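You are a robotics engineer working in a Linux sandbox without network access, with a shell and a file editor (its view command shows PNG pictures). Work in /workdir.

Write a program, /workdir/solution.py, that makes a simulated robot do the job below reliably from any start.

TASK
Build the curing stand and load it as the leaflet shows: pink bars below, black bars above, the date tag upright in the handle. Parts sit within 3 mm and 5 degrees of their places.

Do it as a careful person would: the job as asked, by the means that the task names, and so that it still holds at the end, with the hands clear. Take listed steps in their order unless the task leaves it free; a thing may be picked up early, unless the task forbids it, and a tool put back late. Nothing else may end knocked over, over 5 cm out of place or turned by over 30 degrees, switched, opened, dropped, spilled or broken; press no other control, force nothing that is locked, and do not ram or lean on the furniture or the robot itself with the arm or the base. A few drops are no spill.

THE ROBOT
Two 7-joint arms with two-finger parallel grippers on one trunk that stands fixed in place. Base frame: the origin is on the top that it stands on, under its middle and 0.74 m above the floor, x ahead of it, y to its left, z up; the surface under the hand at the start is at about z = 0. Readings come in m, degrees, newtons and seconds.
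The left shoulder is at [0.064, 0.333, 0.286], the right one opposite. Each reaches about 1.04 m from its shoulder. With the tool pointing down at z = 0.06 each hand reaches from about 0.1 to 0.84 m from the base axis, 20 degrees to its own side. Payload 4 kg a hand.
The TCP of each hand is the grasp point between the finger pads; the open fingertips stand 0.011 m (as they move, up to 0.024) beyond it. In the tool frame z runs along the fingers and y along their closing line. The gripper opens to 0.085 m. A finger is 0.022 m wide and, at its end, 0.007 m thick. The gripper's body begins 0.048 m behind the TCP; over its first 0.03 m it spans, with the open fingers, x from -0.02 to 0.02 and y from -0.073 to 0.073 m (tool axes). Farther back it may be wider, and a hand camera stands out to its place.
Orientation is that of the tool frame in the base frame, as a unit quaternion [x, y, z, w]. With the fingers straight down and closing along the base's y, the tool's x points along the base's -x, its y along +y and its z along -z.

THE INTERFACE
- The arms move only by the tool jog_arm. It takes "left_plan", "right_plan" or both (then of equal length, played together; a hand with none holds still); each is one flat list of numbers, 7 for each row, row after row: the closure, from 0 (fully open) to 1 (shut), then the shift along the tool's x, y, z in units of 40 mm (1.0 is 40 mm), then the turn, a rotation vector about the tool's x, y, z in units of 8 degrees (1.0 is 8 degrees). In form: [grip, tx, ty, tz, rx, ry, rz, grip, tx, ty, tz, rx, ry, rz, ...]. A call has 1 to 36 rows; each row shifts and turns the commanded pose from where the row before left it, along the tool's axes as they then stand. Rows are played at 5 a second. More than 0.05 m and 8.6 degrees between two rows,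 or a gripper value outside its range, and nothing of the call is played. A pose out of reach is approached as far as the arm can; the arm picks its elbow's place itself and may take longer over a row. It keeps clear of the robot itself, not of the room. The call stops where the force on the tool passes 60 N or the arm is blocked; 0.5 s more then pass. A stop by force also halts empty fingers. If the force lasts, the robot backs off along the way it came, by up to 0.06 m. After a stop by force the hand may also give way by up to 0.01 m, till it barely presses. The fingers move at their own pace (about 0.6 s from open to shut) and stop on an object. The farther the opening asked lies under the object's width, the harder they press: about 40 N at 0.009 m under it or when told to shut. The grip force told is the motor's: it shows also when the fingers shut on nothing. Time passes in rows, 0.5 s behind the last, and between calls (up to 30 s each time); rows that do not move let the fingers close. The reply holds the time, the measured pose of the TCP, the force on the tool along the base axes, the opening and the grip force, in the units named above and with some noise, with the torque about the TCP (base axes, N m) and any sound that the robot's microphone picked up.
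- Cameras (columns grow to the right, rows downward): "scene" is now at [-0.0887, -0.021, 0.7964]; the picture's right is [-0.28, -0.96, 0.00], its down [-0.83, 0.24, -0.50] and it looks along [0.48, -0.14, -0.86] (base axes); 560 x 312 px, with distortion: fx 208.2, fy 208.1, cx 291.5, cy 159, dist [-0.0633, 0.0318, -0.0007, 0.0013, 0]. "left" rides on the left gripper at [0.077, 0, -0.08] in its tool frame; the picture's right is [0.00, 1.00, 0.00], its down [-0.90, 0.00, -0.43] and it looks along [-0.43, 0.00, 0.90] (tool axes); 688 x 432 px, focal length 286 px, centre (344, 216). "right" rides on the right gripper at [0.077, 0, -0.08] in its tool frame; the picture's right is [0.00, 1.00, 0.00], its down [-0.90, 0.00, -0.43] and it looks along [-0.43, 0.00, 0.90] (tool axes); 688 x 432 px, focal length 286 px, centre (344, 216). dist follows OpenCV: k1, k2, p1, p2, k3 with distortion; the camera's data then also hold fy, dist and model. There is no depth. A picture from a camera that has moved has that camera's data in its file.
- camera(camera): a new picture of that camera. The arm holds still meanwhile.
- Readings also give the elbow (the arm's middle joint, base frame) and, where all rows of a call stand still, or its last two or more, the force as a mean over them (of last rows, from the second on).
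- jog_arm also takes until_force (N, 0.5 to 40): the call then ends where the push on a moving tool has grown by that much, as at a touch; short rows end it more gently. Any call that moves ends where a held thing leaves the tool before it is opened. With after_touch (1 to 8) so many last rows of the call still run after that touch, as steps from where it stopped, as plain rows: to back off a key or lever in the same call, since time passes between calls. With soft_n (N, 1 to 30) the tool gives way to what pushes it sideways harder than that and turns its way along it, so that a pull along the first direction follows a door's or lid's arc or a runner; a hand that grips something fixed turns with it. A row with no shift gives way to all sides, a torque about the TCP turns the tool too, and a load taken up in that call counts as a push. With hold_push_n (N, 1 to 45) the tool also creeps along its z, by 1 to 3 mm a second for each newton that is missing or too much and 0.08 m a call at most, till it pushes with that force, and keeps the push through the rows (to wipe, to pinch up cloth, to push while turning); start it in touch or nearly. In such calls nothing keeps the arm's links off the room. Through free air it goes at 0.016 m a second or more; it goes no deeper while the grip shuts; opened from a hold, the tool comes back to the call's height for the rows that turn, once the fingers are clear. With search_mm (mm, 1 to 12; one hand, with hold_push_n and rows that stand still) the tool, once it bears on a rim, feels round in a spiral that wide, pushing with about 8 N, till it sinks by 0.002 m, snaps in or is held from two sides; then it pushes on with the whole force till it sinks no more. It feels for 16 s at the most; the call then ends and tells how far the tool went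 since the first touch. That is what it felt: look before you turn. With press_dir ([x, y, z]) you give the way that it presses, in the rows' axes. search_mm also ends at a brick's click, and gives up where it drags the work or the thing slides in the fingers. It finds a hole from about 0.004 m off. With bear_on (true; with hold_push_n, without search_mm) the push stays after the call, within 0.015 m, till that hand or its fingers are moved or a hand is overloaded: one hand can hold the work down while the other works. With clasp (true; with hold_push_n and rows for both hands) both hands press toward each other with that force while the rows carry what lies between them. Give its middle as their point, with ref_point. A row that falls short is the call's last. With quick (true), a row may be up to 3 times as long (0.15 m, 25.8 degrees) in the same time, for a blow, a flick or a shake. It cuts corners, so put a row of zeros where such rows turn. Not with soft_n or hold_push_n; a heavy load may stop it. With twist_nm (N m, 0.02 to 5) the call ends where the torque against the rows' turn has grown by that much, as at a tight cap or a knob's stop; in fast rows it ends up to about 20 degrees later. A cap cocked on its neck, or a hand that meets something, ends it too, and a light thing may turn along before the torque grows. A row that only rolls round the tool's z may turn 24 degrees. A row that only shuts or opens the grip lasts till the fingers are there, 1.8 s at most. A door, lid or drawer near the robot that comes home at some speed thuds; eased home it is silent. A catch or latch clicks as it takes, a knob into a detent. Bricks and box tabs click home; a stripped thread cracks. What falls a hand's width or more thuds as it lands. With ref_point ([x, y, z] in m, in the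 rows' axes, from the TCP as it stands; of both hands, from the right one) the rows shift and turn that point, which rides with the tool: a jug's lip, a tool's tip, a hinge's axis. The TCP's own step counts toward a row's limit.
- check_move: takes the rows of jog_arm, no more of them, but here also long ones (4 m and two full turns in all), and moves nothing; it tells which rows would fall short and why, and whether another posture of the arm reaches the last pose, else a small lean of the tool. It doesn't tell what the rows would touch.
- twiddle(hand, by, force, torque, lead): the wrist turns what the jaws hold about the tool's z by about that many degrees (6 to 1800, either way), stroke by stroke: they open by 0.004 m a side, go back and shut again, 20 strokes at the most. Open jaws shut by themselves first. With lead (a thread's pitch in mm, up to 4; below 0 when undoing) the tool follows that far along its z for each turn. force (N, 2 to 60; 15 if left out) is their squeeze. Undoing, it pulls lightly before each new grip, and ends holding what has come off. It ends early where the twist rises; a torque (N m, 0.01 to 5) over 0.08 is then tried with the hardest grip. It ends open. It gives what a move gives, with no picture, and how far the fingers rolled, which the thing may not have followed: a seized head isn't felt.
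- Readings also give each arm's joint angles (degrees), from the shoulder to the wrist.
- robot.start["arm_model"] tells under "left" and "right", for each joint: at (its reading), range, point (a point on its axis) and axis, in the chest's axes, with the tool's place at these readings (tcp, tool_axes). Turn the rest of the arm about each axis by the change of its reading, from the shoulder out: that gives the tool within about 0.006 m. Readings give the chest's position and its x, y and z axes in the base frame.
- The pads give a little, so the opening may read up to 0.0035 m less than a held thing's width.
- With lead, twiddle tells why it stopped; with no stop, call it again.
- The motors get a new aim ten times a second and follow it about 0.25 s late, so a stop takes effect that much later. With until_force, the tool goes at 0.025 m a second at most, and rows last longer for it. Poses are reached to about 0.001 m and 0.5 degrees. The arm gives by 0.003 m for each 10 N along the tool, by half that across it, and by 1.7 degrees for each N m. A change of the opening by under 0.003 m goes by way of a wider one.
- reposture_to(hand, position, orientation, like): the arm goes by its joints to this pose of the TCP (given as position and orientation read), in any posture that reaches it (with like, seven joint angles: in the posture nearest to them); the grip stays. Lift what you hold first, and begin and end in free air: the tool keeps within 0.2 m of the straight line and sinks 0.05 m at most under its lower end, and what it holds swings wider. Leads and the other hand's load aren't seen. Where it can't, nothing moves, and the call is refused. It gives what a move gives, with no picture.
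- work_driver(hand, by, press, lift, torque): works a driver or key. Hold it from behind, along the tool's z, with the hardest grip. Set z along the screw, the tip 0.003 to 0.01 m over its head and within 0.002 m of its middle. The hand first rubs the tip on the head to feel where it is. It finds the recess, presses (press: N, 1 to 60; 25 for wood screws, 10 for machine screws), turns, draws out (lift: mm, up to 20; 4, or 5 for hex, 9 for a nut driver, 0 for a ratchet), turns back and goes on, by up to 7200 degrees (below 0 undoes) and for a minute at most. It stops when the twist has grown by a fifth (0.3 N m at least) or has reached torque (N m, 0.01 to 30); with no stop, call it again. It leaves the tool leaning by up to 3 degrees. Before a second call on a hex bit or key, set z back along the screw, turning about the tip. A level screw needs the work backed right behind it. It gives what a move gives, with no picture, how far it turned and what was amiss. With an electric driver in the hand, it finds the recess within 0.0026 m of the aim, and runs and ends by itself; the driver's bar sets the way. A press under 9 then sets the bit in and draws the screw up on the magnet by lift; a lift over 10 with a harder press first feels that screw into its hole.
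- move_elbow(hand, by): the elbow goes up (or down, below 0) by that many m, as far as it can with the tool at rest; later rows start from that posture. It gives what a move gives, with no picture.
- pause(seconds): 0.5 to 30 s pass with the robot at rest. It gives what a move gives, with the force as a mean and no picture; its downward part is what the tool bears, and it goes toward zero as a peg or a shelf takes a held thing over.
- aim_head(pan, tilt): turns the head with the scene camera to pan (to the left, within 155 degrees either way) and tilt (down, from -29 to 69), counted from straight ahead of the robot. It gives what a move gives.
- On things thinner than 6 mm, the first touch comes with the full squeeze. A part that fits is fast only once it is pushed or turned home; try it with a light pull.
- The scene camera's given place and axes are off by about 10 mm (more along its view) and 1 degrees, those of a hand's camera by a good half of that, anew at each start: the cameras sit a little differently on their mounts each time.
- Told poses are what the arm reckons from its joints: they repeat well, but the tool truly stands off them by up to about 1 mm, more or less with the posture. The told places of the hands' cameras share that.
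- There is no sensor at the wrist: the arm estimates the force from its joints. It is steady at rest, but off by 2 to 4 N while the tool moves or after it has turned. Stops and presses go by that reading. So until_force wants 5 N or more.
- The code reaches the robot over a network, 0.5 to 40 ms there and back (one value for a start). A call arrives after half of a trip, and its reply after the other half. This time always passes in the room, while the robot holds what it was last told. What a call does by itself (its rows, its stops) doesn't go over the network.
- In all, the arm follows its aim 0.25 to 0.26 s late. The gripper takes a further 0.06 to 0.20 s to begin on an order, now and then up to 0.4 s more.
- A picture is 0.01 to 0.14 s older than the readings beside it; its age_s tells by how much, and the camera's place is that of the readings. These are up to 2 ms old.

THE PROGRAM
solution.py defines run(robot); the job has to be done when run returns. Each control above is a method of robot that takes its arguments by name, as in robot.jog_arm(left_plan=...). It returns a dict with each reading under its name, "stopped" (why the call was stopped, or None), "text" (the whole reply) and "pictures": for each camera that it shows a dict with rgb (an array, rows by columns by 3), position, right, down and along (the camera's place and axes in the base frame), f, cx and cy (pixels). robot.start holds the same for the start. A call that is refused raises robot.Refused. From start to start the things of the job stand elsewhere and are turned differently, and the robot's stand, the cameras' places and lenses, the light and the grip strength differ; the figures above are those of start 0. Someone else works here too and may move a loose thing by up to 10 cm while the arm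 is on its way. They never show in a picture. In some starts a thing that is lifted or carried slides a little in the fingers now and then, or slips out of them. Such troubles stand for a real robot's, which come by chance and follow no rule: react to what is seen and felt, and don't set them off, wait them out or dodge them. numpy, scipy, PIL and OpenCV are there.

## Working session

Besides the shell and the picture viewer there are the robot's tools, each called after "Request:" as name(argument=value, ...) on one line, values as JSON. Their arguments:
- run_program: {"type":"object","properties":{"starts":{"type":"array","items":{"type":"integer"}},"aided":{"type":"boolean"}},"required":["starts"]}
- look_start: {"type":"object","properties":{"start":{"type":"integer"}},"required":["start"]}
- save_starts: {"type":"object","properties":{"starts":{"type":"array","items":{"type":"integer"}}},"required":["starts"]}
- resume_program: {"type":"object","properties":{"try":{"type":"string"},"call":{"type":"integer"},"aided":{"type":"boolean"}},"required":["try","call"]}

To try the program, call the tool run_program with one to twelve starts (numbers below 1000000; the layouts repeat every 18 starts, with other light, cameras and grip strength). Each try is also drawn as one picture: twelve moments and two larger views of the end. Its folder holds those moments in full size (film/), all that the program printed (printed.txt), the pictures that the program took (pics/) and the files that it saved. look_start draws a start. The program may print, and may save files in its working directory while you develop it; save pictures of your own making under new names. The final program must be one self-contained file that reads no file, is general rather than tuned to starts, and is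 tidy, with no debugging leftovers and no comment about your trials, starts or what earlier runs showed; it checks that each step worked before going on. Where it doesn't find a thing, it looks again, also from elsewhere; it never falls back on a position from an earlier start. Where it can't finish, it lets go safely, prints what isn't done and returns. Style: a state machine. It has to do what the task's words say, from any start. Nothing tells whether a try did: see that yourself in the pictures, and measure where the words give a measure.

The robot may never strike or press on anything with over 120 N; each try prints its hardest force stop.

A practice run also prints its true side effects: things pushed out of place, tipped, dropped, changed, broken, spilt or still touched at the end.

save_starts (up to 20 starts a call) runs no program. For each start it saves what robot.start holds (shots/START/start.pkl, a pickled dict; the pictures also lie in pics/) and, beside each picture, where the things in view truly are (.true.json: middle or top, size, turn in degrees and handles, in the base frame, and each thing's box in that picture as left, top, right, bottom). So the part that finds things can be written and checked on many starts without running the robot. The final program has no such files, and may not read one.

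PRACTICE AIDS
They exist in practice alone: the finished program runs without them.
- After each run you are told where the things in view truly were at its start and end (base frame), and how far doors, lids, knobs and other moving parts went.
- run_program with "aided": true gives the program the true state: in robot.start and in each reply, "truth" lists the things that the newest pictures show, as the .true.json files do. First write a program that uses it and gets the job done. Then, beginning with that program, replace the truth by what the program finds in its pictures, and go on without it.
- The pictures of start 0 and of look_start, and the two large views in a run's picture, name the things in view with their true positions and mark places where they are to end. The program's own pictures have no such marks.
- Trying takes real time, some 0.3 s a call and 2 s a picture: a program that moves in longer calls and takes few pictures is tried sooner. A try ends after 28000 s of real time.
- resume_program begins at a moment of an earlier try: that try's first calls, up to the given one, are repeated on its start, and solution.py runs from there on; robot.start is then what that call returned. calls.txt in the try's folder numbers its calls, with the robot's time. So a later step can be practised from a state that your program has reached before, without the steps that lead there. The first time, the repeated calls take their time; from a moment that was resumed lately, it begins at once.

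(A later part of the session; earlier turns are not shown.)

```bash
cd /workdir && cat src/05_parts.py
```

```text
# ------------------------------------------------------------------------------- the parts

@dataclass(eq=False)
class Grasp:
    """The tool's pose in a part's frame; `lean` is its angle off the part's upright axis.

    A `groping` grasp is so shallow that the fingertips have to feel for the ground first.
    """
    tool: np.ndarray
    width: float
    lean: float
    cost: float
    groping: bool = False


def grasps(width, spin, reach, leans, cost=0.0, offsets=(0.0,), backs=(0.0,), middle=0.0):
    """Grasps across `width`: the TCP lies on an ellipse, shifted sideways and drawn back."""
    return [Grasp(turn(z=spin) @ shift(reach[0] * np.sin(lean), 0, middle + reach[1] * np.cos(lean)) @ turn(y=lean)
                  @ shift(offset, 0, back) @ TOOL_DOWN, width, abs(lean),
                  cost + 1.5 * min(abs(lean), 0.8) + 25 * abs(offset) + 60 * back)
            for lean in DEG * np.unique([leans, np.negative(leans)]) for back in backs
            for offset in (offsets if abs(lean) < 35 * DEG else (0.0,))]


def tip_grasps(width, spin, leans, middles, depths, cost):
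    """Grasps for a thin part that lies on the ground: the fingertips reach `depths` past its middle."""
    return [Grasp(turn(z=spin) @ shift(-depth * np.sign(lean), 0, middle) @ turn(y=lean)
                  @ shift(0.011 * np.sign(np.round(np.sin(2 * lean), 3)), 0, tip_reach(width)) @ TOOL_DOWN,
                  width, abs(lean), cost + 45 * abs(middle - middles[0]) + 500 * abs(depth - depths[0]), depth < 0.002)
            for lean in DEG * np.unique([leans, np.negative(leans)]) for middle in middles for depth in depths]


@dataclass(eq=False)
class Shape:
    """A kind of part.

    `rests` lists how it can lie about: the half size and the height of the outline that it
    shows from above, and the poses over the ground that have this outline.  `steepest` is the
    greatest lean of a grasp with which it is put into its seat, and `push` the force for that.
    `lookalikes` are the turns that leave its box about the same, and `tint` tells how far its
    colour can be relied on.
    """
    name: str
    colour: str
    outline: object
    solids: np.ndarray
    rests: tuple = ()
    grasps: tuple = ()
    steepest: float = 31 * DEG
    push: float = 8.0
    symmetries: tuple = (np.eye(4), turn(z=np.pi))
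    lookalikes: tuple = (np.eye(4),)
    tint: float = 0.6
    bright_top: bool = False

    def __post_init__(self):
        self.grasps = [grasp for grasp in self.grasps
                       if not overlap(place(grasp.tool, hand_points(grasp.width + 0.002)), 1.02 * self.solids)]

    @property
    def screens(self):
        return self.solids[1:] if self.bright_top else self.solids[:0]

    @cached_property
    def points(self):
        return np.vstack([skin(solid, 0.008) for solid in self.solids])

    @cached_property
    def core(self):
        return skin(0.7 * self.solids[0] + 0.3 * self.solids[0].mean(0), 0.012)


def fixed(outline):
    return lambda eye, up: outline


QUARTER_TURNS = tuple(turn(y=k * np.pi / 2) for k in range(4))


def lying_flat(half):
    return ((half[0] + half[2]) / 2,) * 2, 2 * half[1], [
        shift(z=half[1]) @ turn(x=np.pi / 2) @ quarter for quarter in QUARTER_TURNS]


def bar_shape(colour):
    standing = [shift(z=BAR_HALF[2]), shift(z=BAR_HALF[0]) @ turn(y=np.pi / 2),
                shift(z=BAR_HALF[0]) @ turn(y=-np.pi / 2), shift(z=BAR_HALF[2]) @ turn(x=np.pi)]
    return Shape(
        f"{colour} bar", colour, fixed(bar_outline()), np.array([box(-BAR_HALF, BAR_HALF)]),
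        ((BAR_HALF[:2], 2 * BAR_HALF[2] - WAVE_HEIGHT / 2, standing), lying_flat(BAR_HALF)),
        grasps(2 * BAR_HALF[1], 0, (0.028, 0.0345), (0, 15, 30, 45, 60, 90, 120, 135, 180),
               offsets=np.arange(-4, 5) * 0.006, backs=(0, 0.008))
        + grasps(2 * BAR_HALF[0], np.pi / 2, (0.010, 0.025), (0, 15, 30, 180), cost=1.0, backs=(0, 0.004))
        + [grasp for middle in (0.012, 0.0, 0.022, -0.012, 0.031, -0.022, -0.031) for grasp in grasps(
            2 * BAR_HALF[0], np.pi / 2, (0.010, 0), (45, 60, 75, 90, 105, 120, 135),
            cost=1.0 + 20 * abs(middle - 0.012), backs=(0.002,), middle=middle)],
        lookalikes=QUARTER_TURNS)


POST_HALF = POST_BODY / 2 + PEG_LENGTH
BARS = PINK_BAR, BLACK_BAR = bar_shape("pink"), bar_shape("black")
POST = Shape(
    "post", "wood", post_outline,
    np.array([slab((0, 0), (POST_RADIUS,) * 2, -POST_BODY / 2, POST_BODY / 2),
              slab((0, 0), (PEG_RADIUS,) * 2, -POST_HALF, POST_HALF)]),
    (((POST_BODY / 2, POST_RADIUS), POST_RADIUS, [shift(z=POST_RADIUS) @ turn(y=np.pi / 2)]),),
    grasps(2 * POST_RADIUS, 0, (0, 0), (0, 10, 20, 30, 40), middle=0.042)
    + tip_grasps(2 * POST_RADIUS, 0, (45, 60, 75, 90), (0.025, 0.040, 0.005, -0.020, -0.040), (0.007, 0.0045), 2.3),
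    steepest=91 * DEG, push=14.0,
    symmetries=tuple(turn(x=end) @ turn(z=k * np.pi / 6) for end in (0, np.pi) for k in range(12)))
TAG = Shape(
    "date tag", "pale", fixed(tag_outline()), np.array([box(-TAG_HALF, TAG_HALF)]), (lying_flat(TAG_HALF),),
    grasps(2 * TAG_HALF[0], np.pi / 2, (0.011, 0.011), (0, 15, 30, 45, 60), middle=0.0125, backs=(0, 0.004))
    + grasps(2 * TAG_HALF[0], np.pi / 2, (0.011, 0.011), (135, 150, 180), middle=-0.0125, cost=1.0)
    + tip_grasps(2 * TAG_HALF[0], np.pi / 2, (45, 60, 75, 90, 105, 120, 135), (0.014, 0.0), (0.004, 0.0008), 1.6)
    + [replace(grasp, tool=quarter @ grasp.tool, lean=np.pi / 2) for quarter in QUARTER_TURNS[1::2]
       for grasp in grasps(2 * TAG_HALF[2], np.pi / 2, (0.011, 0.011), (0, 30, 45), middle=0.015, cost=1.0)
       + tip_grasps(2 * TAG_HALF[2], np.pi / 2, (45, 60, 75, 90), (0.014, 0.0), (0.004, 0.0008), 2.0)],
    steepest=46 * DEG, lookalikes=QUARTER_TURNS, tint=0.0)
LOWER_DECK = Shape(
    "lower deck", "wood", fixed(deck_outline(False)), np.array([slab((0, 0), DECK_HALF, -LOWER_THICK, 0)]),
    bright_top=True)
UPPER_DECK = Shape(
    "upper deck", "pale", fixed(deck_outline(True)),
    np.array([slab((0, 0), DECK_HALF, -UPPER_THICK, 0), slab((0, 0), HANDLE_HALF, 0, HANDLE_TOP)]),
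    ((DECK_HALF, UPPER_THICK, [shift(z=UPPER_THICK)]),),
    grasps(2 * HANDLE_HALF[1], 0, (0.02, 0.0), (0, 15, 30), middle=0.032), push=14.0, bright_top=True)
LEAFLET = Shape(
    "leaflet", "pale", fixed(leaflet_outline()),
    np.array([box((0, -LEAFLET_HALF_WIDTH, 0), (0.2, LEAFLET_HALF_WIDTH, LEAFLET_TOP))
              + np.outer(np.arange(8) % 2, (LEAFLET_LEAN, 0, 0))]))


def fixture_solids(site, leaflet):
    """Board, cradle, racks, leaflet and wall, and the robot's own columns."""
    solids = [slab(BOARD_MIDDLE, BOARD_HALF, 0, BOARD_TOP), slab((0, 0), DECK_HALF, 0, LOWER_TOP),
              slab(TAG_RACK, TAG_RACK_HALF, 0, TAG_RACK_TOP), box((TABLE_X[1], -1, 0), (TABLE_X[1] + 0.3, 1, 1))]
    solids += [slab((0, 0), half, 0, CRADLE_TOP) for half in CRADLE_HALVES]
    solids += [slab(rack, POST_RACK_HALF, 0, RACK_TOP) for rack in POST_RACKS]
    return carry(site, np.array(solids)) + carry(leaflet, LEAFLET.solids) + [slab(*column) for column in ROBOT_COLUMNS]


def calibrate(views, site):
    """The camera's mount and the site frame that make all views of the lower deck agree."""
    guess, spread = site @ shift(z=LOWER_TOP), (0.012, 0.012, 0.004, 0.015, 0.015, 0.03)
    scales = (1, 0.6, 0.35, 0.2, 0.1)
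    guess = best_of(fit(LOWER_DECK, guess @ shift(*offset), spread, views[:1], scales=scales)
                    for offset in product((-0.02, 0, 0.02), repeat=2)).pose
    marks = deck_outline(False)[::5, 0]
    sightings = []
    for view in views:
        found = fit(LOWER_DECK, guess, spread, [view], scales=scales)
        if found.support > 0.65 and found.count > 110:
            pixels = view.project(place(found.pose, marks))
            seen = view.read(view.free, pixels) > 0
            sightings.append((view, marks[seen], pixels[seen]))
    if len(sightings) < 3:
        raise Setback("the lower deck does not show well enough")

    def unpack(x):
        return CAMERA_MOUNT @ nudge(np.eye(4), x[:6]), shift(x[6], x[7]) @ turn(z=x[8])

    def misses(x):
        mount, frame = unpack(x)
        return np.concatenate([100 * x[:6], *[
            (view.project(place(view.pose @ inv(view.tool @ mount) @ frame @ shift(z=LOWER_TOP), points)) - pixels).ravel()
            for view, points, pixels in sightings]])

    result = least_squares(misses, np.r_[np.zeros(6), guess[:2, 3], heading(guess)], x_scale=0.01, loss="soft_l1")
    if np.median(np.abs(result.fun)) > 1.0:
        raise Setback("the views of the lower deck do not agree")
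    return unpack(result.x)


def propose(shape, views, ground, low, high):
    """Likely poses of a part between two corners, best first: level outlines of its size and colour."""
    cell = 0.002
    xs, ys = np.arange(low[0], high[0], cell), np.arange(low[1], high[1], cell)
    floor = np.c_[grid(xs, ys), ground.height(grid(xs, ys), 0.01)].reshape(len(xs), -1, 3)
    proposals = []
    for half, height, poses in shape.rests:
        edges = sum(view.edge_plan(floor + height * UP) for view in views)
        edges = cv2.GaussianBlur(edges, (0, 0), 1.2)[::2, ::2]
        cosine, sine = np.moveaxis(edges[..., :2] / (edges[..., 2:] + 0.15), -1, 0)
        colours = sum(view.colour_plan(floor[::2, ::2] + min(height, 0.025) * UP, shape.colour) for view in views)
        colour = colours[..., 0] / (colours[..., 1] + 0.15)
        reach = int(norm(half) / cell / 2) + 2
        offsets = 2 * cell * np.arange(-reach, reach + 1)
        yaws = np.arange(0, np.pi / (2 if half[0] == half[1] else 1), 0.005 / max(half))
        scores = []
        for yaw in yaws:
            local = (grid(offsets, offsets) @ turn(z=yaw)[:2, :2]).reshape(len(offsets), -1, 2)
            within = np.abs(local) < half
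            inside = within.all(-1) / within.all(-1).sum()
            aligned = np.cos(2 * yaw) * cosine + np.sin(2 * yaw) * sine
            outline = 1.0
            for axis, side in product((0, 1), (1, -1)):
                line = np.exp(-0.5 * ((local[..., axis] - side * half[axis]) / 0.0025) ** 2) * within[..., 1 - axis]
                response = cv2.filter2D(aligned, -1, (1 - 2 * axis) * line / line.sum())
                outline *= (np.maximum(response, 0) + 0.02) ** (0.5 * half[1 - axis] / sum(half))
            waves = np.maximum(cv2.filter2D(aligned, -1, inside), 0) if height > BAR_HALF[2] else 0
            scores.append((outline + 0.7 * waves) * cv2.filter2D(colour, -1, inside))
        best, turns = np.max(scores, 0), np.argmax(scores, 0)
        best *= floor[::2, ::2, 2] < 0.16
        for row, column in zip(*np.nonzero((best == cv2.dilate(best, np.ones((7, 7)))) & (best > 0.02))):
            base = shift(*floor[2 * row, 2 * column]) @ turn(z=yaws[turns[row, column]])
            proposals.append((best[row, column], [base @ pose for pose in poses]))
    return sorted(proposals, key=lambda proposal: -proposal[0])


DIRECTIONS = 8
BOX_EDGES = np.array([(corner, corner + bit) for bit in (4, 2, 1) for corner in range(8) if not corner & bit])


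def direction_of(lines):
    """Which of the directions each line between two pixels comes nearest to."""
    along = lines[..., 1, :] - lines[..., 0, :]
    return np.round(np.arctan2(along[..., 1], along[..., 0]) * DIRECTIONS / np.pi).astype(np.intp) % DIRECTIONS


class Clues:
    """Signs of a lost part in one view: its colour, and the edges that no known solid accounts for."""

    def __init__(self, shape, view, solids):
        self.view, self.solids, self.corners, self.near = view, solids, shape.solids[0], None
        self.colour = 1 - shape.tint + np.float32(shape.tint / 255) * view.colours[shape.colour]
        (xx, yy, xy), self.edges = slope_products(np.log(view.smoothed() + 20)), []
        for angle in np.arange(DIRECTIONS) * 2 * np.pi / DIRECTIONS:
            aligned = 1.6 * ((xx - yy) * np.cos(angle) - 2 * xy * np.sin(angle)) - 0.6 * (xx + yy)
            self.edges.append((255 * view.free * np.maximum(aligned, 0) / (xx + yy + 0.03 ** 2)).astype(np.uint8))
        for line in view.project(np.array(solids))[:, BOX_EDGES].reshape(-1, 2, 2):
            for direction in (direction_of(line) + np.arange(-1, 2)) % DIRECTIONS:
                cv2.line(self.edges[direction], *np.round(line).astype(int).tolist(), 0, 5)

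    def sees(self, points):
        seen = self.view.read(self.view.free, self.view.project(points)) > 0
        seen[seen] = ~hidden(self.view.pose[:3, 3], points[seen], self.solids)
        return seen

    def density(self, points):
        crowd = cv2.GaussianBlur(np.max(self.edges, 0) * self.colour, (0, 0), 12)
        return self.view.read(crowd, self.view.project(points))

    def widen(self, reach):
        """Let each edge count over some pixels around it; where edges crowd, they count less."""
        near = [cv2.GaussianBlur(cv2.dilate(edges, np.ones((reach, reach))), (0, 0), reach / 2) for edges in self.edges]
        self.near = np.array([cv2.subtract(level, cv2.blur(level, (41, 41)) // 2) for level in near])

    def judge(self, poses):
        """For each pose of the part: how well its silhouette and colour show, and how much of it is in view."""
        view, middle = self.view, self.corners.mean(0)
        eye = np.einsum("nij,ni->nj", poses[:, :3, :3], view.pose[:3, 3] - poses[:, :3, 3]) - middle
        outward = self.corners[BOX_EDGES].mean(1) - middle
        on_rim = (eye[:, None] * outward > outward ** 2 + 1e-12).sum(-1) == 1
        pixels = view.project(place(poses, self.corners)).astype(np.float32)
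        lines, shares = pixels[:, BOX_EDGES], np.float32([[0.12], [0.37], [0.63], [0.88]])
        rows, columns = view.indices(view.free, lines[:, :, :1] * (1 - shares) + lines[:, :, 1:] * shares)
        weights = np.sqrt(norm(lines[:, :, 1] - lines[:, :, 0], axis=-1)) * on_rim
        weights = view.free[rows, columns] * (weights / (4 * weights.sum(1, keepdims=True) + 1e-9))[..., None]
        edges = (weights * self.near[direction_of(lines)[..., None], rows, columns]).sum((1, 2))
        colour = view.read(self.colour, 0.55 * pixels + 0.45 * pixels.mean(1, keepdims=True)).mean(1)
        trust = np.minimum(0.35 / norm(eye, axis=1), 1) ** 2
        return trust * edges * colour, trust * weights.sum((1, 2))


def scatter(shape, clues, ground, low, high, random, count=80000):
    """Random poses of a part that touch the ground, most of them where the clues crowd."""
    spots = grid(span(low[0], high[0], 0.006), span(low[1], high[1], 0.006))
    spots = np.c_[spots, np.minimum(ground.height(spots), 0.24) + 0.015]
    seen = np.array([clue.sees(spots) for clue in clues])
    odds = ((seen * np.sqrt([clue.density(spots) for clue in clues])).sum(0) / (seen.sum(0) + 0.7)) ** 5 + 1e-9
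    tilts = random.uniform(-np.pi / 4, np.pi / 4, (count, 2)) * (random.random((count, 2)) < (0.6, 0.25))
    faces = np.array([np.roll(np.eye(3), k, 0) for k in range(1 if shape is UPPER_DECK else 3)])
    poses = np.tile(np.eye(4), (count, 1, 1))
< truncated lines 275-346 >
...e[:3, 3]) @ pose[:3, :3]
    band = grid(span(-0.02, 0.02, 0.002), [np.sign(own_eye[1]) * TAG_HALF[1]], [(STRIPE_FOOT + TAG_HALF[2]) / 2])
    points = place(pose @ np.array(QUARTER_TURNS), np.vstack([band, band * (1, 1, 0.7)]))
    pixels = view.project(points)
    seen = (view.read(view.free, pixels) > 0) & ~hidden(eye, points.reshape(-1, 3), solids).reshape(4, -1)
    if not seen.any():
        return np.zeros(4)
    red, _, blue = np.moveaxis(np.log(view.read(view.rgb, pixels) + 6.0), -1, 0)
    blueness = np.clip((blue - red - np.percentile((blue - red)[seen], 35)) / 0.3, 0, 1)
    clarity = min(0.15 * abs(own_eye[1]) / (own_eye @ own_eye), 0.6)
    return clarity * (seen * (blueness - 0.4))[:, :len(band)].mean(1)


def measure(shape, guesses, spread, views, solids):
    """The best fit from several guesses, in the views that show the place best."""
    views = facing(views, guesses[0][:3, 3])
    found = best_of(fit(shape, guess, spread, views, solids) for guess in guesses)
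    if shape is TAG and found.support > DOUBTFUL:
        votes = sum(stripe_votes(found.pose, view, solids) for view in views)
        if votes.max() > votes[0] + 0.1:
            found = fit(shape, found.pose @ QUARTER_TURNS[votes.argmax()], CLOSE, views, solids)
    return replace(found, pose=laid_down(shape, found.pose, solids)) if shape in (TAG, POST) else found


# ------------------------------------------------------------------------------- the world

CERTAIN, SURE, DOUBTFUL = 0.66, 0.52, 0.40
ROUGH, CLOSE = (0.005, 0.005, 0.004, 0.06, 0.06, 0.1), (0.003, 0.003, 0.0015, 0.02, 0.02, 0.04)
TUMBLED = (0.006, 0.006, 0.006, 0.13, 0.13, 0.13)
IN_HAND, DECK_PLAY = (0.004, 0.0004, 0.004, 0.008, 0.07, 0.008), (0.0015, 0.0015, 0.001, 0.004, 0.004, 0.008)


@dataclass(eq=False)
class Part:
    """A part, where it was last seen, how far it was pushed since, and the seat of the stand that it sits in."""
    shape: Shape
    pose: np.ndarray
    lost: bool = True
    seat: object = None
    pushed: np.ndarray = field(default_factory=lambda: np.zeros(3))


@dataclass(eq=False)
class Seat:
    """A place for a part, in the frame of a deck; the part sinks `depth` into it."""
    shape: Shape
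    host: Part
    offset: np.ndarray
    depth: float

    @property
    def pose(self):
        return self.host.pose @ self.offset

    @property
    def leeway(self):
        """How far over open ground a part may be let go of; the fingertips can reach under the thin tag."""
        return 0.0 if self.depth else 0.004 if self.shape is TAG else 0.002

    def miss(self, pose):
        """Distance and angle by which a part at this pose is off the seat."""
        if self.shape is POST:
            return norm(pose[:3, 3] - self.pose[:3, 3]), np.arccos(min(1.0, abs(pose[:3, 2] @ self.pose[:3, 2])))
        return min((gap(pose @ symmetry, self.pose) for symmetry in self.shape.symmetries), key=lambda miss: miss[1])

    def holds(self, pose, within=0.0029):
        """Whether a part sits right.  The tag can lean in its slot, which shows best at its top."""
        distance, angle = self.miss(pose)
        leaning = self.shape is TAG and abs((inv(self.pose) @ pose @ shift(z=TAG_HALF[2]))[1, 3]) > 0.6 * within
        return distance < within and angle < 3 * DEG and not leaning


class World:
    """What is known of the fixture and the parts."""

    def __init__(self, site, views=()):
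        self.site, self.leaflet = site, site @ shift(LEAFLET_FOOT)
        if views:
            found = best_of(fit(LEAFLET, self.leaflet @ shift(y=y), (0.004, 0.01, 0.001, 0.003, 0.003, 0.02), views)
                            for y in (0, 0.025, -0.025))
            self.leaflet = found.pose if found.support > 0.3 else self.leaflet
        self.fixtures = fixture_solids(site, self.leaflet)
        self.lower, self.upper = Part(LOWER_DECK, site @ shift(z=LOWER_TOP), False), Part(UPPER_DECK, site)
        self.parts = [self.upper, *[Part(shape, site) for shape in (TAG, *4 * (POST, PINK_BAR, BLACK_BAR))]]
        lower, upper, sunk = self.lower, self.upper, BAR_HALF[2] - POCKET_DEPTH
        self.seats = [
            *[Seat(PINK_BAR, lower, shift(0, y, sunk), POCKET_DEPTH) for y in POCKETS],
            *[Seat(POST, lower, shift(*hole, POST_BODY / 2), PEG_LENGTH) for hole in HOLES],
            Seat(UPPER_DECK, lower, shift(z=POST_BODY + UPPER_THICK), PEG_LENGTH),
            *[Seat(BLACK_BAR, upper, shift(0, y, sunk), POCKET_DEPTH) for y in POCKETS],
            Seat(TAG, upper, shift(z=HANDLE_TOP - SLOT_DEPTH + TAG_HALF[2]), SLOT_DEPTH)]
        self.racks = [
            *[Seat(POST, lower, shift(x, y + side * POST_PITCH / 2, RACK_TOP + POST_BODY / 2 - LOWER_TOP), PEG_LENGTH)
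              for x, y in POST_RACKS for side in (1, -1)],
            Seat(TAG, lower, shift(*TAG_RACK, TAG_RACK_FLOOR + TAG_HALF[2] - LOWER_TOP) @ turn(z=np.pi / 2),
                 TAG_RACK_TOP - TAG_RACK_FLOOR)]
        corners = place(site, box((TABLE_X[0], TABLE_Y[0], 0), (TABLE_X[1], TABLE_Y[1], 0)))
        self.table, self.examined, self.dragged = (corners.min(0), corners.max(0)), [], []

    def known(self, without=()):
        return [part for part in self.parts if not part.lost and part not in without]

    def part_solids(self, without=()):
        return [solid for part in self.known(without) for solid in carry(part.pose, part.shape.solids)]

    def solids(self, without=()):
        return self.fixtures + self.part_solids(without)

    def screens(self, part, without=()):
        """The solids that may hide a part's edges."""
        return (self.part_solids if part is self.lower else self.solids)([part, *without])

    def lost(self):
        return [part for part in self.parts if part.lost]

    def empty_seats(self):
        return [seat for seat in self.seats if all(part.seat is not seat for part in self.parts)]

    def next_seats(self):
        """The empty seats of the step that is due."""
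        return [seat for seat in self.empty_seats() if seat.shape is self.empty_seats()[0].shape]

    def due(self):
        """The loose parts that the step that is due can use."""
        return [part for part in self.known() if part.shape is self.next_seats()[0].shape and not part.seat]

    def settle(self, part, pose):
        """Note where a part was seen, and whether it sits in a seat whose turn has come."""
        part.pose, part.lost, part.seat, part.pushed = pose, False, None, np.zeros(3)
        seats = [seat for seat in self.empty_seats() if seat.shape is part.shape
                 and (seat.host is self.lower or self.upper.seat)]
        part.seat = next((seat for seat in seats if seat.holds(pose)), None)

    def recognise(self, shape, found):
        """Take a fit for the lost part of its kind that was last seen nearest to it."""
        lost = [part for part in self.lost() if part.shape is shape]
        self.settle(min(lost, key=lambda part: gap(part.pose, found.pose)[0]), found.pose)

    def lost_shapes(self):
        return [shape for shape in (UPPER_DECK, POST, PINK_BAR, BLACK_BAR, TAG)
                if any(part.shape is shape for part in self.lost())]

    def weigh(self, shape, guesses, spread, views):
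        """A fit for a lost part, with less support if it lacks the colour, floats or lies within other things."""
        solids = self.solids()
        if overlap(place(guesses[0], shape.core), solids) > 0.4:
            return Fit(guesses[0])
        found = measure(shape, guesses, spread, views, solids)
        if shape.tint and (spread is not CLOSE or shape in BARS):
            found.support *= colouring(shape, found.pose, views, solids)
        points = place(found.pose, shape.points)
        grounded = points[:, 2].min() > -0.006 and not Relief(solids).clear(points, 0.004, 0.006)
        found.support *= grounded and found.count > 25 and overlap(place(found.pose, shape.core), solids) < 0.3
        return found

    def locate(self, views):
        """Look for the lost parts; weaker fits are weighed again once the parts that may hide them are known."""
        weaker, missing = [], len(self.lost())
        for shape in self.lost_shapes():
            for guesses, spread in self.candidates(shape, views):
                found = self.weigh(shape, guesses, spread, views)
                if found.support > CERTAIN:
                    self.recognise(shape, found)
                elif found.support > DOUBTFUL:
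                    weaker.append((found, shape, spread))
                if shape not in self.lost_shapes():
                    break
        for found, shape, spread in sorted(weaker, key=lambda entry: -entry[0].support):
            if shape in self.lost_shapes():
                found = self.weigh(shape, [found.pose], spread, views)
                if found.support > SURE:
                    self.recognise(shape, found)
        if 0 < len(self.lost()) < missing:
            self.locate(views)

    def candidates(self, shape, views):
        """Guesses at a lost part: in racks and seats, where it last was, and for bars and deck on level ground."""
        for seat in self.racks + self.empty_seats():
            if seat.shape is shape and not seat.host.lost and (seat.host is self.lower or self.upper.seat):
                if shape is not UPPER_DECK or sum(part.shape is POST and bool(part.seat) for part in self.parts) == 4:
                    yield [seat.pose], CLOSE
        for part in self.lost():
            if part.shape is shape:
                shares = np.linspace(1, 0, int(norm(part.pushed) / 0.008) + 1)
                yield [shift(*share * part.pushed) @ part.pose for share in shares], ROUGH
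        if shape not in (POST, TAG):
            plate = [] if self.upper.lost else carry(self.upper.pose, UPPER_DECK.solids[:1])
            for _, guesses in propose(shape, views, Relief(self.fixtures[:2] + plate), *self.table)[:24]:
                yield guesses, ROUGH

    def suspect(self, shape, views):
        """The likeliest pose of a lost part that may have tumbled, or None; new places come first."""
        def merit(found):
            return (found.support - 0.1 * sum(gap(pose, found.pose)[0] < 0.012 for pose in self.examined)
                    - 0.15 * (len(self.showing(Part(shape, found.pose), views, 0.5)) < 2))

        found = max((self.weigh(shape, pose @ np.array(shape.lookalikes), TUMBLED, views)
                     for pose in tumbled(shape, views, self.solids(), *self.table)), key=merit)
        return found.pose if merit(found) > DOUBTFUL else None

    def brink(self, points):
        """From 0 to 1, how near points are to the table's edge, over which a part could fall."""
        x, y, _ = place(inv(self.site), points).T
        return np.maximum(1 - np.min([x - TABLE_X[0], y - TABLE_Y[0], TABLE_Y[1] - y], 0) / 0.25, 0)

    def peril(self, points):
        """From 0 to 1, how hard a part would be to get back from under each point; worst is behind the stand."""
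        x, y, _ = place(inv(self.site), points).T
        across = np.interp(x, (-0.11, -0.05, 0.0, 0.06, 0.14, 0.2), (0, 0.4, 0.5, 1, 1, 0.7))
        return np.maximum(across * np.interp(np.abs(y), (0.17, 0.29), (1, 0)), self.brink(points) ** 2)

    def on_stand(self, part):
        return (np.abs((inv(self.site) @ part.pose)[:2, 3]) < DECK_HALF).all()

    def way_from_under(self, part):
        """The level shift that takes a part out from under the upper deck, so that it can be lifted."""
        local = place(inv(self.upper.pose) @ part.pose, part.shape.points)
        length, axis, side = min((DECK_HALF[axis] + 0.006 - (side * local[:, axis]).min(), axis, side)
                                 for axis, side in product((0, 1), (1, -1)))
        return side * max(length, 0) * self.upper.pose[:3, axis] * (local[:, 2].max() < -UPPER_THICK)

    def uncovered(self, parts):
        """Those of the parts that are not shut in under the upper deck, nor that deck under its load."""
        loaded = any(self.on_stand(part) and part.pose[2, 3] > self.upper.pose[2, 3] for part in self.parts)
        return [part for part in parts if not (self.upper.seat and part.seat and part.seat.host is self.lower)
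                or (part is self.upper and not loaded)]

    def showing(self, part, views, share):
        """The near views in which at least this share of a part can be seen."""
        solids = self.screens(part)
        return [view for view in facing(views, part.pose[:3, 3]) if norm(part.pose[:3, 3] - view.pose[:3, 3]) < 0.5
                and visible_share(part.shape, part.pose, view, solids) > share]

    def refresh(self, views, parts):
        """Check those of the parts that new pictures show well, and follow the ones that have moved."""
        for part in self.uncovered(parts):
            showing = self.showing(part, views, 0.6)
            if showing and not (part is self.upper and part.seat):
                found = measure(part.shape, [part.pose], CLOSE, showing, self.screens(part))
                if found.support < DOUBTFUL:
                    part.lost, part.seat = True, None
                elif found.support > SURE and gap(found.pose, part.pose)[0] > 0.004:
                    self.settle(part, found.pose)

    def follow(self, deck, pose):
        """Note that a deck was pushed, and what sits in it too; the lower one takes the board along."""
        motion = pose @ inv(deck.pose)
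        for part in [deck, *self.known()]:
            if part is deck or part.seat and deck in (self.lower, part.seat.host):
                part.pose = pose if part is deck else motion @ part.pose
        if deck is self.lower:
            self.site = shift(*pose[:2, 3]) @ turn(z=heading(pose))
            self.fixtures = fixture_solids(self.site, self.leaflet)

    def audit(self, views):
        """Measure the decks and all that is on the stand anew; a part may have caught on a rim."""
        for deck in (self.lower, self.upper):
            near, far = (fit(deck.shape, deck.pose, spread, facing(views, deck.pose[:3, 3]), self.screens(deck))
                         for spread in (DECK_PLAY, ROUGH))
            if far.support > SURE and far.merit > near.merit + 0.06:
                self.follow(deck, far.pose)
            elif near.support > SURE and not (deck is self.lower and self.upper.seat):
                deck.pose = near.pose
        for part in self.uncovered(self.known()):
            if self.on_stand(part):
                tilts = [part.pose @ turn(y=angle) for angle in (0, 5 * DEG, -5 * DEG)]
                found = measure(part.shape, tilts, ROUGH, views, self.screens(part))
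                part.lost, part.seat = True, None
                if found.support > DOUBTFUL:
                    self.settle(part, found.pose)
        if not (self.upper.seat and self.upper.seat.holds(self.upper.pose, within=0.004)):
            for part in self.parts:
                part.seat = None if part is self.upper or part.seat and part.seat.host is self.upper else part.seat
```

```bash
cd /workdir && sed -n 270,362p src/05_parts.py; cat dev/t_stripe.py; cat dev/off.py
```

```text
    seen = np.array([clue.sees(spots) for clue in clues])
    odds = ((seen * np.sqrt([clue.density(spots) for clue in clues])).sum(0) / (seen.sum(0) + 0.7)) ** 5 + 1e-9
    tilts = random.uniform(-np.pi / 4, np.pi / 4, (count, 2)) * (random.random((count, 2)) < (0.6, 0.25))
    faces = np.array([np.roll(np.eye(3), k, 0) for k in range(1 if shape is UPPER_DECK else 3)])
    poses = np.tile(np.eye(4), (count, 1, 1))
    poses[:, :3, :3] = (Rotation.from_euler("ZXY", np.c_[random.uniform(0, 2 * np.pi, count), tilts]).as_matrix()
                        @ faces[random.integers(len(faces), size=count)])
    poses[:, :3, 3] = spots[random.choice(len(spots), count, p=odds / odds.sum())]
    for batch in np.array_split(poses, 20):
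        points = place(batch, skin(shape.solids[0], 0.04))
        batch[:, 2, 3] += (ground.height(points) - points[..., 2]).max(1)
    return poses


def tumbled(shape, views, solids, low, high):
    """Likely poses of a part that may lie or lean anyhow, best first: random ones, bred to fit the clues."""
    random, clues = np.random.default_rng(len(views)), [Clues(shape, view, solids) for view in views]
    broods = scatter(shape, clues, Relief(solids), low, high, random)[:, None]
    size = norm(np.ptp(shape.solids[0], axis=0)) / 3
    for reach, kept, young, step in ((7, 1500, 12, 0.005), (7, 500, 24, 0.004), (7, 200, 40, 0.003),
                                     (5, 80, 60, 0.002), (3, 40, 80, 0.001), (3, 12, 1, 0.0)):
        sums = np.zeros((2, *broods.shape[:2]))
        for clue in clues:
            clue.widen(reach)
            seen = np.nonzero(clue.sees(broods[:, 0, :3, 3]))[0]
            for batch in np.array_split(seen, len(seen) * broods.shape[1] // 4000 + 1):
                sums[:, batch] += np.reshape(clue.judge(broods[batch].reshape(-1, 4, 4)), sums[:, batch].shape)
        scores = sums[0] / (sums[1] + 0.7)
        best = broods[np.arange(len(broods)), scores.argmax(1)][np.argsort(-scores.max(1))]
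        firsts = np.sort(np.unique(np.round(best[:, :3, 3] / 0.008), axis=0, return_index=True)[1])[:kept]
        broods = np.repeat(best[firsts, None], young, 1)
        steps = random.normal(size=(len(firsts), young, 6)) * step * (np.arange(young) > 0)[:, None]
        turns = Rotation.from_rotvec(steps[..., 3:].reshape(-1, 3) / size).as_matrix().reshape(-1, young, 3, 3)
        broods[..., :3, :3], broods[..., :3, 3] = turns @ broods[..., :3, :3], broods[..., :3, 3] + steps[..., :3]
    return broods[:, 0]


def visible_share(shape, pose, view, solids):
    points = place(pose, shape.points[::3])
    return np.mean((view.read(view.free, view.project(points)) > 0) & ~hidden(view.pose[:3, 3], points, solids))


def colouring(shape, pose, views, solids):
    """From 0 to 1, whether a part has its colour: in its body, and on top, where no neighbour tints it."""
    def share(points):
        shares = [[0.3]]
        for view in facing(views, pose[:3, 3]):
            pixels = view.project(points)
            seen = (view.read(view.free, pixels) > 0) & ~hidden(view.pose[:3, 3], points, solids)
            shares.append(view.likeness(shape.colour, pixels[seen]))
        return np.concatenate(shares).mean()

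    top, axis = shape.core.copy(), np.argmax(np.abs(pose[2, :3]))
    top[:, axis] = shape.solids[0][-1 if pose[2, axis] > 0 else 0, axis]
    return min(1.0, share(place(pose, shape.core)) / 0.4, share(place(pose, top)) / 0.3)


def facing(views, point, count=6):
    """The nearest of the views that have a point in the picture."""
    views = [view for view in views if view.read(view.free, view.project(point))]
    return sorted(views, key=lambda view: norm(view.pose[:3, 3] - point))[:count]


def laid_down(shape, pose, solids):
    """The pose of a tag or post, made to lie on the ground if it nearly does; pictures tell heights too roughly."""
    if shape is TAG:
        up, height, feet = pose[:3, 1] * np.sign(pose[2, 1]), TAG_HALF[1], shape.core
    else:
        up, height, feet = unit(UP - pose[2, 2] * pose[:3, 2]), POST_RADIUS, shape.core * UP
    drop = Relief(solids).height(place(pose, feet)).max() + height - pose[2, 3]
    return nudge(pose, np.r_[drop * UP, np.cross(up, UP)]) if up[2] > np.cos(3 * DEG) and abs(drop) < 0.003 else pose


def stripe_votes(pose, view, solids):
    """For each quarter turn of the tag, how far the blue stripe shows along its top (above 0) or is missing there."""
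    eye = view.pose[:3, 3]
    own_eye = (eye - pose[:3, 3]) @ pose[:3, :3]
    band = grid(span(-0.02, 0.02, 0.002), [np.sign(own_eye[1]) * TAG_HALF[1]], [(STRIPE_FOOT + TAG_HALF[2]) / 2])
    points = place(pose @ np.array(QUARTER_TURNS), np.vstack([band, band * (1, 1, 0.7)]))
    pixels = view.project(points)
    seen = (view.read(view.free, pixels) > 0) & ~hidden(eye, points.reshape(-1, 3), solids).reshape(4, -1)
    if not seen.any():
        return np.zeros(4)
    red, _, blue = np.moveaxis(np.log(view.read(view.rgb, pixels) + 6.0), -1, 0)
    blueness = np.clip((blue - red - np.percentile((blue - red)[seen], 35)) / 0.3, 0, 1)
    clarity = min(0.15 * abs(own_eye[1]) / (own_eye @ own_eye), 0.6)
    return clarity * (seen * (blueness - 0.4))[:, :len(band)].mean(1)


def measure(shape, guesses, spread, views, solids):
    """The best fit from several guesses, in the views that show the place best."""
    views = facing(views, guesses[0][:3, 3])
    found = best_of(fit(shape, guess, spread, views, solids) for guess in guesses)
from off import *
import os
rows=[]
for d in sorted(os.listdir('/workdir/runs')):
    if int(d[:3])<int(sys.argv[1]) or int(d[:3])>int(sys.argv[2]) or not glob.glob('/workdir/runs/'+d+'/v*.pkl'): continue
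    try: R=run_views(d)
    except AssertionError: continue
    k=0
    for n,(p,vf) in R.items():
        side,pic,pose,tool,op,s=pickle.load(open(vf,'rb'))
        if not s or s['parts'][1][1] or (s['part']==1 and s['held'] is not None): continue
        P=s['parts'][1][0]
        if norm(P[:3,3]-pose[:3,3])>(0.36 if s['part']==1 else 0.25): continue
        pic['rgb']=np.array(Image.open(p).convert('RGB')); v=View(pic,pose,tool,op)
        if not facing([v],P[:3,3]): continue
        w=mkworld(s); so=w.screens(w.parts[1]); f=fit(TAG,P,CLOSE,[v],so)
        if f.support<0.4: continue
        vo=stripe_votes(f.pose,v,so); fl=fit(TAG,f.pose@QUARTER_TURNS[2],CLOSE,[v],so); v2=stripe_votes(fl.pose,v,so)
        rows.append((d,n,f.pose,vo,v2,f.support,fl.support))
pickle.dump(rows,open('/tmp/stripe%s.pkl'%sys.argv[1],'wb'))
import glob,pickle,json,time,sys
exec(''.join(open(f).read() for f in sorted(glob.glob('/workdir/src/*.py'))))
np.set_printoptions(precision=2,suppress=True,linewidth=200)
LOGS={int(f.split('start')[1].split('/')[0]):f for f in glob.glob('/workdir/runs/00[67]_start*/log.pkl')}
def truth(s): return json.load(open(f'/workdir/shots/{s%18}/pics/000_scene.true.json'))['things']
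def mkview(side,r,p,mount=CAMERA_MOUNT):
    tool=make_pose((camera_pose(p)@inv(CAMERA_MOUNT))[:3,:3],r[side+'_position'])
    return View(p,tool@mount,tool,r[side+'_grip_width'])
def draw(im,view,shape,pose,solids=(),col=(0,255,255),sc=1):
    px,n,_=trace(shape,pose,np.eye(3),view,solids)
    for q in px: cv2.circle(im,tuple(np.round(((q+0.5)*sc-0.5)*8).astype(int)),6,col,-1,cv2.LINE_AA,3)
def bgr(view,sc=1,gamma=1):
    im=np.array(view.picture['rgb'])[...,::-1].copy()
    if gamma!=1: im=(255*(im/255.)**gamma).astype('u1')
    return cv2.resize(im,None,fx=sc,fy=sc,interpolation=cv2.INTER_CUBIC) if sc!=1 else im
def sheet(ims,cols,fn='/workdir/pics/m.png'):
    H=max(i.shape[0] for i in ims);W=max(i.shape[1] for i in ims)
    ims=[np.pad(i,((0,H-i.shape[0]+2),(0,W-i.shape[1]+2),(0,0))) for i in ims]
    ims+=[ims[0]*0]*(-len(ims)%cols)
    cv2.imwrite(fn,np.vstack([np.hstack(ims[i:i+cols]) for i in range(0,len(ims),cols)]))
def load(s):
    site,L=pickle.load(open(LOGS[s],'rb'))
    V=[];fr=[]
    for side in ('left','right'):
        E=sorted([e for e in L if e[0]==side],key=lambda e:e[1])
        vs=[mkview(side,r,p) for sd,t,r,p in E]
        mount,frame=calibrate(vs,site);fr.append(frame)
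        for (sd,t,r,p) in E:
            v=mkview(side,r,p,mount);v.tag=sd[0]+t;V.append(v)
    return fr,V
def wire(im,view,c,col=(0,255,255),sc=1):
    q=(view.project(c)+0.5)*sc-0.5
    for i in range(8):
        for k in (1,2,4):
            if not i&k: cv2.line(im,tuple(np.round(q[i]*8).astype(int)),tuple(np.round(q[i|k]*8).astype(int)),col,1,cv2.LINE_AA,3)
from types import SimpleNamespace as NS
def fake_arms(s=0):
    st=pickle.load(open(f'/workdir/shots/{s%18}/start.pkl','rb'))
    return [Arm(NS(start=st),sd,dict(st)) for sd in ('left','right')]
from PIL import Image
def run_views(d):
    """number -> (png, pkl) of a logged run"""
    d='/workdir/runs/'+d
    vs=sorted(glob.glob(d+'/v*.pkl'),key=lambda f:int(f.split('/v')[-1][:-4]))
    ps=sorted([f for f in glob.glob(d+'/pics/*.png') if 'scene' not in f and not f.split('/')[-1].startswith('000')],key=lambda f:int(f.split('/')[-1].split('_')[0]))
    ps=ps[-len(vs):] if len(ps)>len(vs) else ps
    assert len(vs)==len(ps),(len(vs),len(ps))
    return {int(v.split('/v')[-1][:-4]):(p,v) for v,p in zip(vs,ps)}
def mkworld(s):
    w=World(s['site']);w.lower.pose=s['lower']
    for p,(pose,lost,seat) in zip(w.parts,s['parts']): p.pose,p.lost,p.seat=pose,lost,None if seat is None else w.seats[seat]
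    return w
def lv(d,n):
    p,v=run_views(d)[n];side,pic,pose,tool,op,s=pickle.load(open(v,'rb'))
    pic['rgb']=np.array(Image.open(p).convert('RGB'))
    view=View(pic,pose,tool,op);view.side=side
    return view,s
def crop(im,c,h,w=None):
    w=w or h;c=np.array(c).astype(int);im=np.pad(im,((h,h),(w,w),(0,0)));c=np.clip(c,0,[im.shape[1]-2*w,im.shape[0]-2*h])
    return im[c[1]:c[1]+2*h,c[0]:c[0]+2*w]
def fake_job(s,start=0):
    st=pickle.load(open(f'/workdir/shots/{start%18}/start.pkl','rb'))
    j=Job(NS(start=st,Refused=KeyError));j.world=mkworld(s)
    for a,m,aim,c in zip(j.arms,s['mounts'],s['aims'],s['closures']):
        a.mount,a.aim,a.closure=m,aim,c;a.picture=dict(f=286.,cx=344.,cy=216.,rgb=np.zeros((432,688,3),'u1'))
    j.arm=j.arms[s['arm']];return j
def state(d,n): return pickle.load(open('/workdir/runs/'+d+'/s%03d.pkl'%n,'rb'))
```

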